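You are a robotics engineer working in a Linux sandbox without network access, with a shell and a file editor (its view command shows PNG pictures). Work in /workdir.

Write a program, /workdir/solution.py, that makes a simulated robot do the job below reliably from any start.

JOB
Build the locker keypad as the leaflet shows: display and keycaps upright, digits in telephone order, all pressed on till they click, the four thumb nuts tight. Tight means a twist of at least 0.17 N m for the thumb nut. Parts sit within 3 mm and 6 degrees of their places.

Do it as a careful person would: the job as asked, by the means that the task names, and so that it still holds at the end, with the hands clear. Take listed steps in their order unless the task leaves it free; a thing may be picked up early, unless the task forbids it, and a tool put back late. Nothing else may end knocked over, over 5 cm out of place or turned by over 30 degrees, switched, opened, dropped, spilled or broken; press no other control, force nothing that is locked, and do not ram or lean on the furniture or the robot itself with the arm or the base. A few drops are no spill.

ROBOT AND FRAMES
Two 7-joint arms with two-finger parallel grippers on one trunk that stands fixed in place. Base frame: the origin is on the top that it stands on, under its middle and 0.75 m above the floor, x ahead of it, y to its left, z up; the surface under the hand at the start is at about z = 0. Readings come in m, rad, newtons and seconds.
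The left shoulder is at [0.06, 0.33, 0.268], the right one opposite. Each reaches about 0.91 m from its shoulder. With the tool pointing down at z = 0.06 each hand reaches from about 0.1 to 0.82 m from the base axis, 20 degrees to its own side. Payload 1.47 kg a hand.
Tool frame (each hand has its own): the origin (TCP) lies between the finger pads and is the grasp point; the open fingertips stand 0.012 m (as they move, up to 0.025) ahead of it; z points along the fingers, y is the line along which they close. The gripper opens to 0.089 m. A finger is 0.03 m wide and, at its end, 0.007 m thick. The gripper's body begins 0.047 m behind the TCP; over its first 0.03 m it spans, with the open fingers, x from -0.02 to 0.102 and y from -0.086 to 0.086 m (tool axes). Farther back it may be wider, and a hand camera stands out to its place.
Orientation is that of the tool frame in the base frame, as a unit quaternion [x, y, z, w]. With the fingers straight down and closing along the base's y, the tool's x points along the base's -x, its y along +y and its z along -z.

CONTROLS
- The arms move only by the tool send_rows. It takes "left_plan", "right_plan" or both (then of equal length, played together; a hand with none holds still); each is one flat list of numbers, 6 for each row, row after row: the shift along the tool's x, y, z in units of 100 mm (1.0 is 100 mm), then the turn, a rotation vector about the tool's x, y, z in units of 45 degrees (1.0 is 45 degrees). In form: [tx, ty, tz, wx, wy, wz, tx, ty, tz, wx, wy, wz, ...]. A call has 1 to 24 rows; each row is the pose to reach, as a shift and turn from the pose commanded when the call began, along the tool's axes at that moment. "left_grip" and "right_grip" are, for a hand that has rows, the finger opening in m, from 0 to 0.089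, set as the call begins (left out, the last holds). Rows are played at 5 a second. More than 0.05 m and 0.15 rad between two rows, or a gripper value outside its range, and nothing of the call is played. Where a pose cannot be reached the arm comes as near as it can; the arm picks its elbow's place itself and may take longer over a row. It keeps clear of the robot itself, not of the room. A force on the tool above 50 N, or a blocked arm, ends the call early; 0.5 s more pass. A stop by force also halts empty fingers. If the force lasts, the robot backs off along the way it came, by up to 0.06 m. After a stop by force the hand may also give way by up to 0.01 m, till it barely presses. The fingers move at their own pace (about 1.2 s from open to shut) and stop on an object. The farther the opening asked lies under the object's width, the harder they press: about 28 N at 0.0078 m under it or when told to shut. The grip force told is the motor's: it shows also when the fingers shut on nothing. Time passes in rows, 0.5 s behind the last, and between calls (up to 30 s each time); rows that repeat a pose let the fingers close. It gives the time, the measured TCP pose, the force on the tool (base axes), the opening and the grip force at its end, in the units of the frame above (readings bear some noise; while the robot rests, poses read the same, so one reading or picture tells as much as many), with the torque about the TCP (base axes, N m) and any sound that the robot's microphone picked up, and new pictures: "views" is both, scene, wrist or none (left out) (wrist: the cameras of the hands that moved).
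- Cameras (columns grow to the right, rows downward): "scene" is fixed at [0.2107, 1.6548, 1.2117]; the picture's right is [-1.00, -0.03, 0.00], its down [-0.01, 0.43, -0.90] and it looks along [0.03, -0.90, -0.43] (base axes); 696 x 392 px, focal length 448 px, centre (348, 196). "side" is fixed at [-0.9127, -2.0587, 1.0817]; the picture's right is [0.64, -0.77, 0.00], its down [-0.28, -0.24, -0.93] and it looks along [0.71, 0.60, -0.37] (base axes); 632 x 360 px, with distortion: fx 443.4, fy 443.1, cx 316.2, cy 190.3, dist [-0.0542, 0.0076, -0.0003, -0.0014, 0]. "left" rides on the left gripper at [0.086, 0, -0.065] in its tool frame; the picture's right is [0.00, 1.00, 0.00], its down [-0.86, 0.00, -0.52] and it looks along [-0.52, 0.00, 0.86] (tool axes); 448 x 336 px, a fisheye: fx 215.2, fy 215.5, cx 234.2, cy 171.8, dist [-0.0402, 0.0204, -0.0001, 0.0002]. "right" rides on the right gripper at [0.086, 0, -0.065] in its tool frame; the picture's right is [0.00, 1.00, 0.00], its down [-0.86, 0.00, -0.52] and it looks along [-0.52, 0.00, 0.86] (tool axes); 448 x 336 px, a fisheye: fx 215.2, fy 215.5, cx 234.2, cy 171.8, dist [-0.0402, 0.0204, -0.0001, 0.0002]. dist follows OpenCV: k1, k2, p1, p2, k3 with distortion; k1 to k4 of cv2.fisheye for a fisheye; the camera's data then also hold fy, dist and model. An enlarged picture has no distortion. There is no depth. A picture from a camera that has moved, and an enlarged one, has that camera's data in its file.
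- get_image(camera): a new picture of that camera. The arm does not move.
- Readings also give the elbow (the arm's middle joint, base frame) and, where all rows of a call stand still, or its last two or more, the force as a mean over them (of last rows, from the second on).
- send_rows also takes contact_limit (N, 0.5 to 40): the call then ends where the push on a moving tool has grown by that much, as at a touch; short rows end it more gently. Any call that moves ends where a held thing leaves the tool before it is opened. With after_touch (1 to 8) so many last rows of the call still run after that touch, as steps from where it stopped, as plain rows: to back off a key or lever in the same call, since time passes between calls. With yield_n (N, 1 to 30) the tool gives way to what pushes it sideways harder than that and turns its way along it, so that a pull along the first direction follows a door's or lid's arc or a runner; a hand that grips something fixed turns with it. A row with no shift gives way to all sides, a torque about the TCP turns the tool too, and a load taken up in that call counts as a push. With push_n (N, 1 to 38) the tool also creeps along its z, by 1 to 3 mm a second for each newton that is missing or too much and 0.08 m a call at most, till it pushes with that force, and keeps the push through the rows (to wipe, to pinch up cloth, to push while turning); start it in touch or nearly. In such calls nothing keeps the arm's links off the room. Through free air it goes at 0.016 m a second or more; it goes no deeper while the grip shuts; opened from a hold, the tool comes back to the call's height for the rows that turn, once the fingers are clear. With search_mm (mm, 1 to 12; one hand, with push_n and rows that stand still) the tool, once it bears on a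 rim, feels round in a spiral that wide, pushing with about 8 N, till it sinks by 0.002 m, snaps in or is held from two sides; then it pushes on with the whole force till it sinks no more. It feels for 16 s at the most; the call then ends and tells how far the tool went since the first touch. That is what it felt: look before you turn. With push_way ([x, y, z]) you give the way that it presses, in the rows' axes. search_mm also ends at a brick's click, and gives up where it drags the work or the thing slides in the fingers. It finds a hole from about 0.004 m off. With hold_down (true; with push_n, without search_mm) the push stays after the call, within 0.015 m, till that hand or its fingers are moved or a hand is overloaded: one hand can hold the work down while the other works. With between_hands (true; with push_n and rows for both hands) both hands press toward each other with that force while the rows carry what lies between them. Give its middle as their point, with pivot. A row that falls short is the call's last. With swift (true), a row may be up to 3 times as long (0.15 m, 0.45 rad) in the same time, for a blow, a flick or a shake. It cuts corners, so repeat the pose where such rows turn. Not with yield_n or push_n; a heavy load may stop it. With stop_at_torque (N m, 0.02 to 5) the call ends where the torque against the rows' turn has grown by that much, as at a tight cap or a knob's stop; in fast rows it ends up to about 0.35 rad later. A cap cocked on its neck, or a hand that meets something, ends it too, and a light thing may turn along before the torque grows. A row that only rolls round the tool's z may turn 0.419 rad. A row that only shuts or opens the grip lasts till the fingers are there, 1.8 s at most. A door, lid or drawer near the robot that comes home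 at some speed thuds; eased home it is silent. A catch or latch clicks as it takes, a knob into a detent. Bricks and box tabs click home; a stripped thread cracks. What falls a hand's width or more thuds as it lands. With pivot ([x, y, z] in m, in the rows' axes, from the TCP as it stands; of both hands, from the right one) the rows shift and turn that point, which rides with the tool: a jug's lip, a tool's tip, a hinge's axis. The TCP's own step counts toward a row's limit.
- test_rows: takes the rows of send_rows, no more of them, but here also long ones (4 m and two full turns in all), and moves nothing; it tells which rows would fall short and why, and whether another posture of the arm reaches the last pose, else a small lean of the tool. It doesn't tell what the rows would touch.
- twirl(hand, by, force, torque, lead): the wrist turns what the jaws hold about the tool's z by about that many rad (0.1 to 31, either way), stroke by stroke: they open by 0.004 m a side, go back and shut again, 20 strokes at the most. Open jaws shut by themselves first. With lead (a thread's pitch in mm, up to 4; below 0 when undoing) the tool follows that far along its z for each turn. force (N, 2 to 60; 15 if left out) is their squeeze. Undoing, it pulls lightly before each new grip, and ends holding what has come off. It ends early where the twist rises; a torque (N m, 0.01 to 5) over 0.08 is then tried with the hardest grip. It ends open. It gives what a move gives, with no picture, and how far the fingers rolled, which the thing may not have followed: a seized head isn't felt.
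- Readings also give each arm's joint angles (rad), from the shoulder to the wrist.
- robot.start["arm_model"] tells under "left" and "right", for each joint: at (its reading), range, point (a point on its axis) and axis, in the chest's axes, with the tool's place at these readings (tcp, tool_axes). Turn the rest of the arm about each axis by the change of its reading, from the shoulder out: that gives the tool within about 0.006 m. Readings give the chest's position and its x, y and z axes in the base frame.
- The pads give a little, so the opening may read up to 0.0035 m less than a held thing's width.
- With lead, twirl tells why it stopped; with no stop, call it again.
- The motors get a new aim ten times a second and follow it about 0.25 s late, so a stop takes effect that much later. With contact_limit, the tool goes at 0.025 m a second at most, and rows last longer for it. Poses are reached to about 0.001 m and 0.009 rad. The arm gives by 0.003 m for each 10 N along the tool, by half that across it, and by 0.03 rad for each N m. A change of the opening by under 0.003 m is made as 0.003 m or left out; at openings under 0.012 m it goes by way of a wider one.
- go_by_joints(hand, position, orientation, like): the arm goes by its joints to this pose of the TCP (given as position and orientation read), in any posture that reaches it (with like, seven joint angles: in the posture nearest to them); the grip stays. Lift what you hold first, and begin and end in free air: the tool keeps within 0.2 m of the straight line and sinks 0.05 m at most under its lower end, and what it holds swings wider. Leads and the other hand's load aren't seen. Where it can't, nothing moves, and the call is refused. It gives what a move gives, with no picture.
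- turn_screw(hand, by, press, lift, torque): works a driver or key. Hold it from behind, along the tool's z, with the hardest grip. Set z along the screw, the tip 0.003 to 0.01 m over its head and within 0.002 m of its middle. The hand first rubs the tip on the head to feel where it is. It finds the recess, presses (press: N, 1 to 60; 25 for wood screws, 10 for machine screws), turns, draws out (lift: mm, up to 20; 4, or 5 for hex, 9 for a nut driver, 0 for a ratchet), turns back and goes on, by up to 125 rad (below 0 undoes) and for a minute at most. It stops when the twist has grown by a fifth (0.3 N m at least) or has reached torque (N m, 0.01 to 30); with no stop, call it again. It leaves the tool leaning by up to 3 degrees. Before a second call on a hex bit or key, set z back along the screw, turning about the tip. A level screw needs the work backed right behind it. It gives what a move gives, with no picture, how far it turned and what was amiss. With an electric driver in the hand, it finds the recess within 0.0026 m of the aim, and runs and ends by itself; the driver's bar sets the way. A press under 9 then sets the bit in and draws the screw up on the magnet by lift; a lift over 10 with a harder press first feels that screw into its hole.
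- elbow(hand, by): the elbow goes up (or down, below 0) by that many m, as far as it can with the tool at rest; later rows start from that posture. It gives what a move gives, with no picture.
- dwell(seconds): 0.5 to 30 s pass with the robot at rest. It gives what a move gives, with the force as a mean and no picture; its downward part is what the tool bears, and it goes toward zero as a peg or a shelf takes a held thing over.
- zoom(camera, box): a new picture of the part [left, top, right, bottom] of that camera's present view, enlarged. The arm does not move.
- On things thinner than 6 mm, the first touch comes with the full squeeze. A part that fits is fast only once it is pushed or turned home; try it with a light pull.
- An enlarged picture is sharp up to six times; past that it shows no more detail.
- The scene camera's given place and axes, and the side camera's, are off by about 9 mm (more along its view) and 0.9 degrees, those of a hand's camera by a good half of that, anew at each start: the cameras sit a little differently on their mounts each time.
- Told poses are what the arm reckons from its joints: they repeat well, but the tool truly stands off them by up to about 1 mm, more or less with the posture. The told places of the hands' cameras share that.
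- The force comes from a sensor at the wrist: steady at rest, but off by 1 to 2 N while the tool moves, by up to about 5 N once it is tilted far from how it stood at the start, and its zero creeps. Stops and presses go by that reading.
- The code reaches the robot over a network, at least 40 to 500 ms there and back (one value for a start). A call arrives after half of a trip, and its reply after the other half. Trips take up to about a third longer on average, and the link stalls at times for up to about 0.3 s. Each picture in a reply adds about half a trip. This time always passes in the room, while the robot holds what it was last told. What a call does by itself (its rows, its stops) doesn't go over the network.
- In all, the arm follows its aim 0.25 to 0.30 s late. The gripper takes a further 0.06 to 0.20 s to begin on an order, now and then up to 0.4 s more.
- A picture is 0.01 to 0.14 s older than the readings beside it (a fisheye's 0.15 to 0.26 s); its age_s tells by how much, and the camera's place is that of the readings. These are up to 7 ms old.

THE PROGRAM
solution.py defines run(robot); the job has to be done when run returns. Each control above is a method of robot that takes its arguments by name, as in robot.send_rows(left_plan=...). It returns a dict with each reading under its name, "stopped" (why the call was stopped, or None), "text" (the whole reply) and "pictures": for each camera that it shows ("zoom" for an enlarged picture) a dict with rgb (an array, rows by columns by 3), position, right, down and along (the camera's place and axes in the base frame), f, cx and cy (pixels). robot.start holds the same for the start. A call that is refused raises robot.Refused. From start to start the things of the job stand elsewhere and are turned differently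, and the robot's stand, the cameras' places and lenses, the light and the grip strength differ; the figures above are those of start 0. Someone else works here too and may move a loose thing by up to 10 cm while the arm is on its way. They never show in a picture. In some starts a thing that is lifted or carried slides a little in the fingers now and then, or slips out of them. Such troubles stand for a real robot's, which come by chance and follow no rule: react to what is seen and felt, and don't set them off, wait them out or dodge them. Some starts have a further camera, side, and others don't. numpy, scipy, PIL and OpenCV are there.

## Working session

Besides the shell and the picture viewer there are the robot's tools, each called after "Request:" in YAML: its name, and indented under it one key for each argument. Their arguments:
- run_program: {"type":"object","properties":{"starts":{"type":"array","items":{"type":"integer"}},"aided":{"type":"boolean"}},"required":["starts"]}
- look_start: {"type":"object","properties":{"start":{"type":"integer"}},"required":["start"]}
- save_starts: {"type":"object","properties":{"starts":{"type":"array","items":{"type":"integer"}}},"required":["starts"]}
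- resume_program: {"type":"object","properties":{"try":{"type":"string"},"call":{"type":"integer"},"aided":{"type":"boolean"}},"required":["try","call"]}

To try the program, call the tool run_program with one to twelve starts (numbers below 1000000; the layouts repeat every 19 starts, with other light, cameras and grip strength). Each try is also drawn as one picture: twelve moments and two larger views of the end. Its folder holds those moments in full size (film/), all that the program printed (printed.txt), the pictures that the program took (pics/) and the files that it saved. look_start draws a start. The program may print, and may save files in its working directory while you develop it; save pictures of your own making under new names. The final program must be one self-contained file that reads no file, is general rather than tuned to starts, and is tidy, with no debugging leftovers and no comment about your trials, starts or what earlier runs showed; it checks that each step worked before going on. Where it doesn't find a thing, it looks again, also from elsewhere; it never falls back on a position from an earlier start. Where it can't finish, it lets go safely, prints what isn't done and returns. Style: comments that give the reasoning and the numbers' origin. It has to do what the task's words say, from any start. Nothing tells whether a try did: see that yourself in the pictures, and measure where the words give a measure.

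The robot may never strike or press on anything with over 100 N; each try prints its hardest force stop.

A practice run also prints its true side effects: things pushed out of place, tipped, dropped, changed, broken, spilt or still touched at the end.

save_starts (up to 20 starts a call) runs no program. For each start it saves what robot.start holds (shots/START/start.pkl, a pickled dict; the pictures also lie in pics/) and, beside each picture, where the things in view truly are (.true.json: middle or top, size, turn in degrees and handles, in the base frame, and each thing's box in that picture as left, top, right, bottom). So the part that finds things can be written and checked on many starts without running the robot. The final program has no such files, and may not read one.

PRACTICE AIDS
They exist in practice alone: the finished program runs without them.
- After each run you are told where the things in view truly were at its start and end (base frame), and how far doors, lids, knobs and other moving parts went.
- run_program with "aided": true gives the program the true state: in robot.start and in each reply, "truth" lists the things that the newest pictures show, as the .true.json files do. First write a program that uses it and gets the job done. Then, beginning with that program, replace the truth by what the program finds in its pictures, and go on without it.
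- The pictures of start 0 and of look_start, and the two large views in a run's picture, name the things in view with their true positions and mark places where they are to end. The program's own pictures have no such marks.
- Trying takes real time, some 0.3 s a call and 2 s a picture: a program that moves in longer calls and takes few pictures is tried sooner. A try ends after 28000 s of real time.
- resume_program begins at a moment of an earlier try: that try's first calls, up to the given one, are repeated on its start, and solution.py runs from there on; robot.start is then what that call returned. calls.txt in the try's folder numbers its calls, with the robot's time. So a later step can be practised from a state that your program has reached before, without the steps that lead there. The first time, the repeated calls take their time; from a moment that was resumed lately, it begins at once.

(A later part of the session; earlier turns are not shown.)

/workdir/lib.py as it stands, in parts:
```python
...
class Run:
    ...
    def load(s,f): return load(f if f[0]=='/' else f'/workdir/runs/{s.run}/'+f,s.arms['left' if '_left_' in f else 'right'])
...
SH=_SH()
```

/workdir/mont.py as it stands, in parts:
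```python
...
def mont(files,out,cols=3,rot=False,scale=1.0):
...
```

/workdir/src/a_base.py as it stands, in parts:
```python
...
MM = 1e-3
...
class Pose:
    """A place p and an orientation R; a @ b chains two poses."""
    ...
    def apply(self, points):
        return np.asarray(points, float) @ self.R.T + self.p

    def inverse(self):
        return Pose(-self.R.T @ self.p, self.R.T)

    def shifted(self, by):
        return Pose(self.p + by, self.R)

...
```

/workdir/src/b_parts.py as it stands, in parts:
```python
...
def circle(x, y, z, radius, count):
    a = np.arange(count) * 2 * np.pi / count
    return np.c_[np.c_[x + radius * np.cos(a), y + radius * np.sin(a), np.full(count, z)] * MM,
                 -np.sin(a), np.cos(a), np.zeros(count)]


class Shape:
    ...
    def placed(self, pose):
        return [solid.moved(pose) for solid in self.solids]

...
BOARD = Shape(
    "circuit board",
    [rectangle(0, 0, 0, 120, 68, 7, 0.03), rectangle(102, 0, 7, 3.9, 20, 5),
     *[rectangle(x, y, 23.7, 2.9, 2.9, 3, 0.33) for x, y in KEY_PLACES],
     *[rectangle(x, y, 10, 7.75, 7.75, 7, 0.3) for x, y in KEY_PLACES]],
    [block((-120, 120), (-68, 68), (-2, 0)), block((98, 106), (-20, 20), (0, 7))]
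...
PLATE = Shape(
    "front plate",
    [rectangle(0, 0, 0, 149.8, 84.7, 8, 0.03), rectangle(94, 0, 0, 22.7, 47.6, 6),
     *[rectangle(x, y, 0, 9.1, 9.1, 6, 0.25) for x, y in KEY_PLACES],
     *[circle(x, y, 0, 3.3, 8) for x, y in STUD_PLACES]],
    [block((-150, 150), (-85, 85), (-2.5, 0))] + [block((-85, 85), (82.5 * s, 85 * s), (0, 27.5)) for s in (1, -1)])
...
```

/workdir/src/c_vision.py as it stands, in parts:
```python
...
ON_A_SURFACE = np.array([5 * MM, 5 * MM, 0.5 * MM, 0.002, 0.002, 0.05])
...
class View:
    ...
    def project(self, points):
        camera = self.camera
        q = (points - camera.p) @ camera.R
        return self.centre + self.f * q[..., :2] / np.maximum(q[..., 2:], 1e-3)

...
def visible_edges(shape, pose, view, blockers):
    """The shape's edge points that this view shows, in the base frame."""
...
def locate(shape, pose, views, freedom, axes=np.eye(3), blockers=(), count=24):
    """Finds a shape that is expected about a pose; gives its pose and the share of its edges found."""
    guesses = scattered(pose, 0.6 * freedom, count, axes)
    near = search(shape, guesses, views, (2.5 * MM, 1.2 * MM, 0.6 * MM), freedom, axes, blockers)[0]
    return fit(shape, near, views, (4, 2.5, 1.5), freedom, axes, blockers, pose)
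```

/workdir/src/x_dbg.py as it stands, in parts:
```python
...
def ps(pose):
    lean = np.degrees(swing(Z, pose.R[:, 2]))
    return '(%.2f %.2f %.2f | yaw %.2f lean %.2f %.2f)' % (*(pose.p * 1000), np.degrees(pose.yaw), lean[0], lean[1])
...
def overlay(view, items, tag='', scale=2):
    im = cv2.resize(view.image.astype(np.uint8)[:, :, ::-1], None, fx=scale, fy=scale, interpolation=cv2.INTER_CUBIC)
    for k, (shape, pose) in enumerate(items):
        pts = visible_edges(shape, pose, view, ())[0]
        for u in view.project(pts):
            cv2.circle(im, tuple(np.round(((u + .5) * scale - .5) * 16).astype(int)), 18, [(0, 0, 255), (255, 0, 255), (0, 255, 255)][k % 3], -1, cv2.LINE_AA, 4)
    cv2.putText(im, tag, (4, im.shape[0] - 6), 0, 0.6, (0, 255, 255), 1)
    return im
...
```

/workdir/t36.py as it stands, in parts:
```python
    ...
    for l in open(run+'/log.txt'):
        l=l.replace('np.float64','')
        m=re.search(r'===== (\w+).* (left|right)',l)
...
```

```bash
cd /workdir; ls runs/037_start57 | grep -E '^o.*(keypad|seated)' | tr '\n' ' '; grep -v '^roll' runs/037_start57/log.txt | sed 's/np.float64//g' | grep -E '\] (keypad|seated|   board)|=====' | cut -c1-120 | head -40
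```

```text
o014_keypad.jpg o015_keypad.jpg o016_keypad.jpg o017_seated.jpg o018_seated.jpg o024_keypad.jpg o025_keypad.jpg o054_keypad.jpg o055_keypad.jpg o056_keypad.jpg o057_seated.jpg o058_seated.jpg o076_keypad.jpg o077_keypad.jpg o103_keypad.jpg o104_keypad.jpg o110_keypad.jpg o111_keypad.jpg o117_keypad.jpg o118_keypad.jpg o124_keypad.jpg o125_keypad.jpg o144_keypad.jpg o145_keypad.jpg o148_keypad.jpg o149_keypad.jpg o155_keypad.jpg o156_keypad.jpg [65 91 303] ===== circuit board right (360.55 -210.26 13.55 | yaw -0.03 lean -0.06 0.04)
[84 146 386] keypad (339.90 -8.31 11.78 | yaw 172.49 lean -0.00 0.00) 0.96
[95 164 417] keypad (339.84 -8.50 11.95 | yaw 172.46 lean -0.01 0.01) 0.95
[95 164 419] seated (-0.80 -0.06 13.86 | yaw -0.06 lean -0.03 -0.00) 0.93
[95 164 420] ===== display left (541.59 368.75 16.00 | yaw 139.55 lean 0.00 0.00)
[117 199 489] keypad (338.82 -9.13 12.23 | yaw 172.54 lean -0.02 -0.01) 0.77
[117 199 489]    board (0.13 -0.07 0.04 | yaw 0.04 lean 0.00 -0.00) 0.88
[123 213 510] ===== front plate left (370.41 214.68 22.93 | yaw 0.02 lean -0.17 0.14)
[162 258 610] ===== front plate left (369.65 211.73 22.87 | yaw 0.23 lean -0.18 0.12)
[205 330 781] ===== front plate left (352.66 71.03 50.53 | yaw 175.04 lean -19.69 2.72)
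[223 371 819] keypad (338.71 -9.58 11.98 | yaw 172.67 lean 0.00 -0.00) 0.93
[235 396 856] keypad (339.77 -9.47 12.14 | yaw 172.01 lean -0.00 -0.00) 0.86
[235 396 857] seated (1.26 0.01 29.59 | yaw -0.06 lean 0.02 0.28) 0.95
[235 396 857] ===== thumb nut left (343.11 328.23 16.00 | yaw 39.14 lean 0.00 0.00)
[278 448 960] ===== thumb nut left (332.12 429.82 16.00 | yaw 2.04 lean 0.00 0.00)
[297 484 1003] keypad (340.44 -9.64 11.81 | yaw 171.92 lean -0.00 0.01) 0.76
[319 583 1173] ===== thumb nut left (255.89 367.81 16.00 | yaw 7.51 lean 0.00 0.00)
[357 623 1244] ===== thumb nut left (186.71 449.57 16.00 | yaw 6.80 lean 0.00 0.00)
[422 738 1415] keypad (340.58 -9.33 11.82 | yaw 171.94 lean 0.00 0.00) 0.88
[448 839 1651] ===== keycap right (373.53 -412.77 16.00 | yaw 105.35 lean 0.00 0.00)
[472 872 1710] keypad (340.49 -8.27 11.53 | yaw 171.68 lean -0.00 0.00) 0.89
[472 872 1710]    board (-0.86 0.25 0.00 | yaw 0.04 lean 0.00 -0.00) 0.55
[481 892 1752] ===== keycap right (397.47 -323.44 16.00 | yaw 92.72 lean 0.00 0.00)
[501 916 1800] keypad (340.83 -8.12 11.71 | yaw 171.80 lean 0.00 0.01) 0.87
[501 916 1800]    board (0.05 0.12 0.00 | yaw -0.02 lean -0.00 0.00) 0.6
[508 935 1842] ===== keycap right (311.44 -442.96 18.78 | yaw -5.21 lean 1.49 2.58)
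[527 959 1886] keypad (340.54 -8.14 11.55 | yaw 171.82 lean 0.00 0.01) 0.88
[527 959 1886]    board (0.14 -0.20 -0.00 | yaw 0.02 lean -0.00 -0.00) 0.58
[537 980 1930] ===== keycap right (447.98 -454.62 16.00 | yaw 171.81 lean 0.00 0.00)
[578 1029 2033] ===== keycap right (263.38 -313.49 16.00 | yaw 24.11 lean 0.00 0.00)
[603 1081 2108] keypad (340.59 -7.98 11.56 | yaw 171.70 lean -0.00 0.01) 0.82
[603 1081 2108]    board (0.06 -0.00 -0.01 | yaw -0.02 lean -0.00 -0.00) 0.67
[617 1099 2160] keypad (340.60 -7.92 11.47 | yaw 171.72 lean -0.00 0.01) 0.86
[617 1099 2160]    board (-0.10 -0.01 -0.01 | yaw 0.04 lean 0.00 -0.00) 0.59
[626 1120 2219] ===== keycap right (229.39 -489.90 16.00 | yaw -49.40 lean 0.00 0.00)
[646 1147 2268] keypad (340.40 -8.22 11.58 | yaw 171.65 lean 0.00 0.01) 0.85
[646 1147 2268]    board (0.10 -0.05 -0.01 | yaw -0.00 lean -0.00 -0.00) 0.61
```

```bash
cd /workdir; cat > t41.py <<'E'
from lib import *
r='runs/037_start57/'
ims=[]
for n in (111,118,125):
    f=glob.glob(r+'v%03d_*.pkl'%n)[0]; v=load(f); nm,p,R=pickle.load(open(r+'p%03d.pkl'%n,'rb')); H=Pose(p,R)
    ck=pickle.load(open(sorted(glob.glob(r+'ck*.pkl'),key=lambda s:abs(int(s.split('ck')[-1][:-4])-{111:481,118:508,125:537}[n]))[0],'rb'))
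    P=[Pose(e['p'],e['R']) for e in ck['fitted']]
    B=P[1]; blockers=PLATE.placed(P[3])
    im=overlay(v,[],'',1.4)
    for u in v.project(visible_edges(BOARD,B,v,blockers)[0]): cv2.circle(im,tuple(np.round(((u+.5)*1.4-.5)*16).astype(int)),18,(0,0,255),-1,cv2.LINE_AA,4)
    for u in v.project(visible_edges(PLATE,P[3],v,())[0]): cv2.circle(im,tuple(np.round(((u+.5)*1.4-.5)*16).astype(int)),18,(255,0,0),-1,cv2.LINE_AA,4)
    ims.append(im)
    print([ps(P[0].inverse()@q) for q in P[1:4]])
    for fr in (0.15,0.3,0.6):
        q,s=locate(BOARD,B,[v],ON_A_SURFACE*[fr,fr,0.2,0.2,0.2,0.05],blockers=blockers); print(fr,ps(B.inverse()@q),s)
mont(ims,'m.png',3)
E
python3 t41.py
```

```text
['(-1.52 0.12 13.90 | yaw 0.03 lean -0.02 -0.00)', '(93.73 0.30 22.91 | yaw -0.02 lean -0.02 -0.00)', '(1.26 0.01 29.59 | yaw -0.06 lean 0.02 0.28)']
0.15 (2.33 0.01 -0.01 | yaw -0.04 lean -0.00 0.00) 0.875
0.3 (2.83 0.02 -0.00 | yaw 0.00 lean -0.00 0.00) 0.8333333333333334
0.6 (2.96 0.03 -0.00 | yaw 0.02 lean -0.00 0.00) 0.8333333333333334
['(-1.48 0.24 13.90 | yaw 0.01 lean -0.02 -0.00)', '(93.73 0.30 22.91 | yaw -0.02 lean -0.02 -0.00)', '(1.26 0.01 29.59 | yaw -0.06 lean 0.02 0.28)']
0.15 (-1.83 -0.09 0.00 | yaw -0.06 lean 0.00 -0.00) 0.6571428571428571
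0.3 (3.36 0.11 -0.01 | yaw 0.02 lean 0.00 0.00) 0.8378378378378378
0.6 (3.49 0.11 -0.01 | yaw 0.01 lean 0.00 -0.00) 0.8378378378378378
['(-1.34 0.03 13.90 | yaw 0.03 lean -0.02 -0.00)', '(93.73 0.30 22.91 | yaw -0.02 lean -0.02 -0.00)', '(1.26 0.01 29.59 | yaw -0.06 lean 0.02 0.28)']
0.15 (2.37 -0.02 0.00 | yaw 0.03 lean 0.00 0.00) 0.8095238095238095
0.3 (2.78 0.01 -0.01 | yaw 0.02 lean 0.00 0.00) 0.8571428571428571
0.6 (2.88 0.02 -0.02 | yaw 0.02 lean 0.00 0.00) 0.8571428571428571
```

View /workdir/m.png

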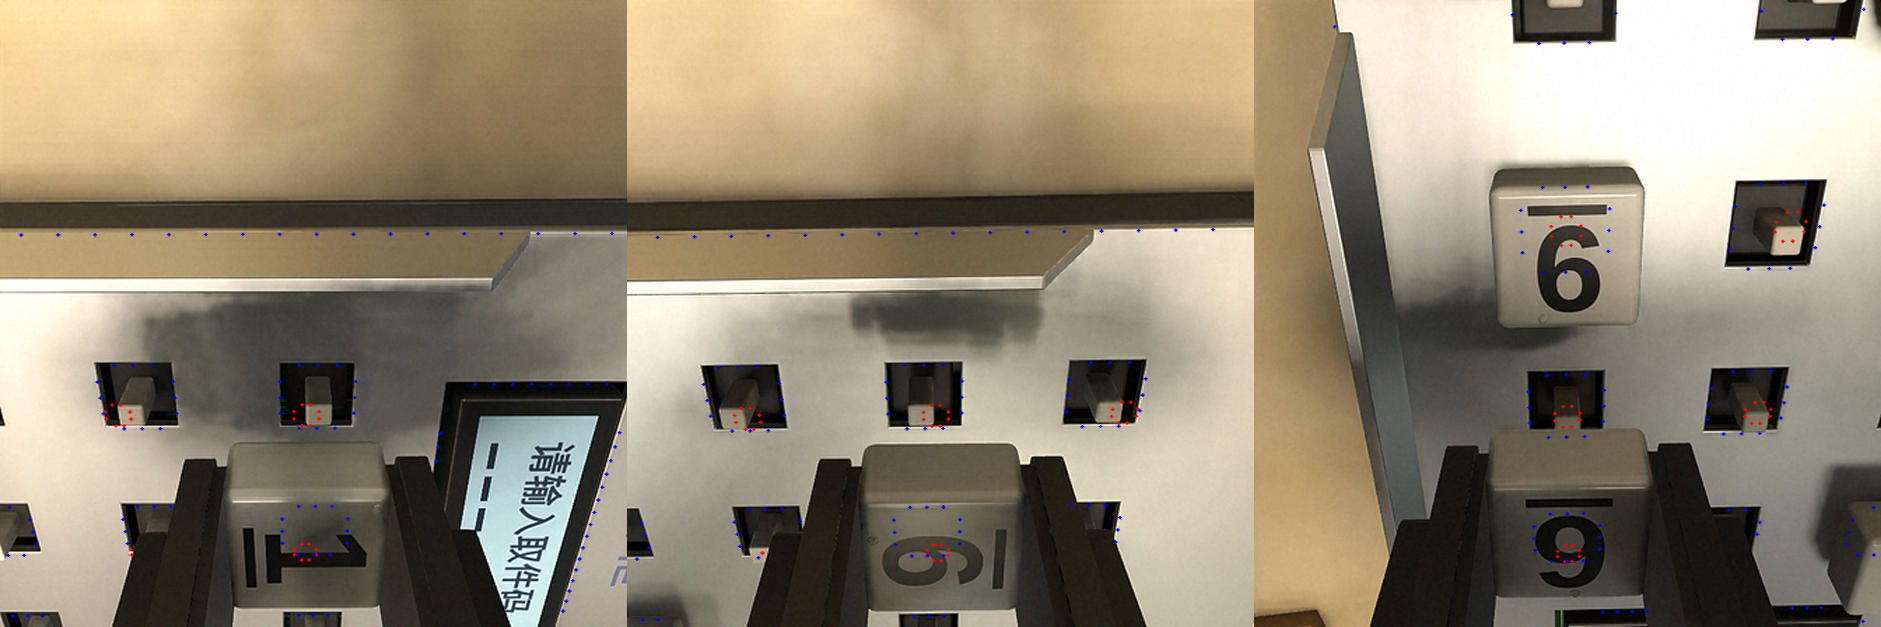

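```bash
cd /workdir; cat > t42.py <<'E'
from lib import *
import re
rng=np.random.default_rng(1)
res=[]
for r in sorted(glob.glob('runs/03[47]_start*')):
    cks=sorted(glob.glob(r+'/ck*.pkl'),key=os.path.getmtime)
    kp=sorted(glob.glob(r+'/v*_keypad.pkl'))
    for c in cks:
        ck=pickle.load(open(c,'rb'))
        if ck['fitted'][-1]['shape'] not in('keycap','display'): continue
        t=os.path.getmtime(c); f=[k for k in kp if os.path.getmtime(k)<t][-1]; n=int(f.split('/')[-1][1:4])
        v=load(f)
        nm,p,R=pickle.load(open(r+'/p%03d.pkl'%(n-2),'rb'))
        P=[(SH[e['shape']],Pose(e['p'],e['R'])) for e in ck['fitted']]
        B=P[1][1]; bl=[s for sh,q in P[:1]+P[2:-1] for s in sh.placed(q)]+SH[nm].placed(Pose(p,R))
        out=[]
        for k in range(3):
            G=B.shifted(np.r_[rng.normal(size=2)*1.2*MM*(k>0),0])
            q,s=locate(BOARD,G,[v],ON_A_SURFACE*[.4,.4,0.2,0.2,0.2,0.1],blockers=bl)
            seat=B.inverse().apply(P[-1][1].p)
            out.append((np.linalg.norm((q.apply(seat)-B.apply(seat))[:2])*1000,s))
        res.append(out)
        if max(o[0] for o in out)>0.6: print(r[5:],n,nm,np.round(out,2).tolist())
a=np.array(res); print(len(a),np.percentile(a[:,:,0],[50,90,99],axis=0),np.percentile(a[:,:,1],[1,10,50],axis=0))
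E
time python3 t42.py
```

```text
034_start1 171 keycap [[0.21, 0.4], [5.7, 0.0], [0.26, 0.4]]
034_start34 152 keycap [[1.33, 0.4], [1.32, 0.4], [1.34, 0.4]]
034_start42 213 keycap [[0.08, 0.55], [5.48, 0.6], [5.54, 0.6]]
034_start42 220 keycap [[0.83, 0.0], [0.8, 0.0], [3.35, 0.0]]
034_start50 425 keycap [[0.71, 0.4], [0.85, 0.4], [0.66, 0.4]]
037_start57 111 keycap [[2.9, 0.8], [2.91, 0.8], [2.88, 0.8]]
037_start57 118 keycap [[3.45, 0.97], [3.47, 0.97], [3.42, 0.97]]
037_start57 125 keycap [[2.89, 1.0], [2.9, 1.0], [2.86, 1.0]]
037_start57 149 keycap [[3.27, 0.94], [3.27, 0.94], [3.3, 0.94]]
037_start57 156 keycap [[2.97, 1.0], [2.97, 1.0], [2.92, 1.0]]
037_start66 106 keycap [[3.03, 0.94], [2.95, 0.91], [3.04, 0.94]]
037_start66 113 keycap [[3.37, 1.0], [3.41, 1.0], [0.12, 0.79]]
037_start66 120 keycap [[2.83, 1.0], [2.82, 1.0], [2.83, 1.0]]
037_start66 139 keycap [[3.56, 0.94], [2.48, 0.66], [3.57, 0.94]]
037_start66 146 keycap [[3.66, 1.0], [6.57, 0.6], [3.37, 0.59]]
037_start75 156 keycap [[0.7, 0.5], [0.69, 0.5], [0.69, 0.5]]
124 [[0.09 0.1  0.1 ]
 [0.71 1.18 0.68]
 [3.54 5.65 3.54]] [[0.32 0.09 0.32]
 [0.4  0.4  0.4 ]
 [1.   1.   1.  ]]
real	0m52.837s
user	0m51.626s
sys	0m1.403s
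```

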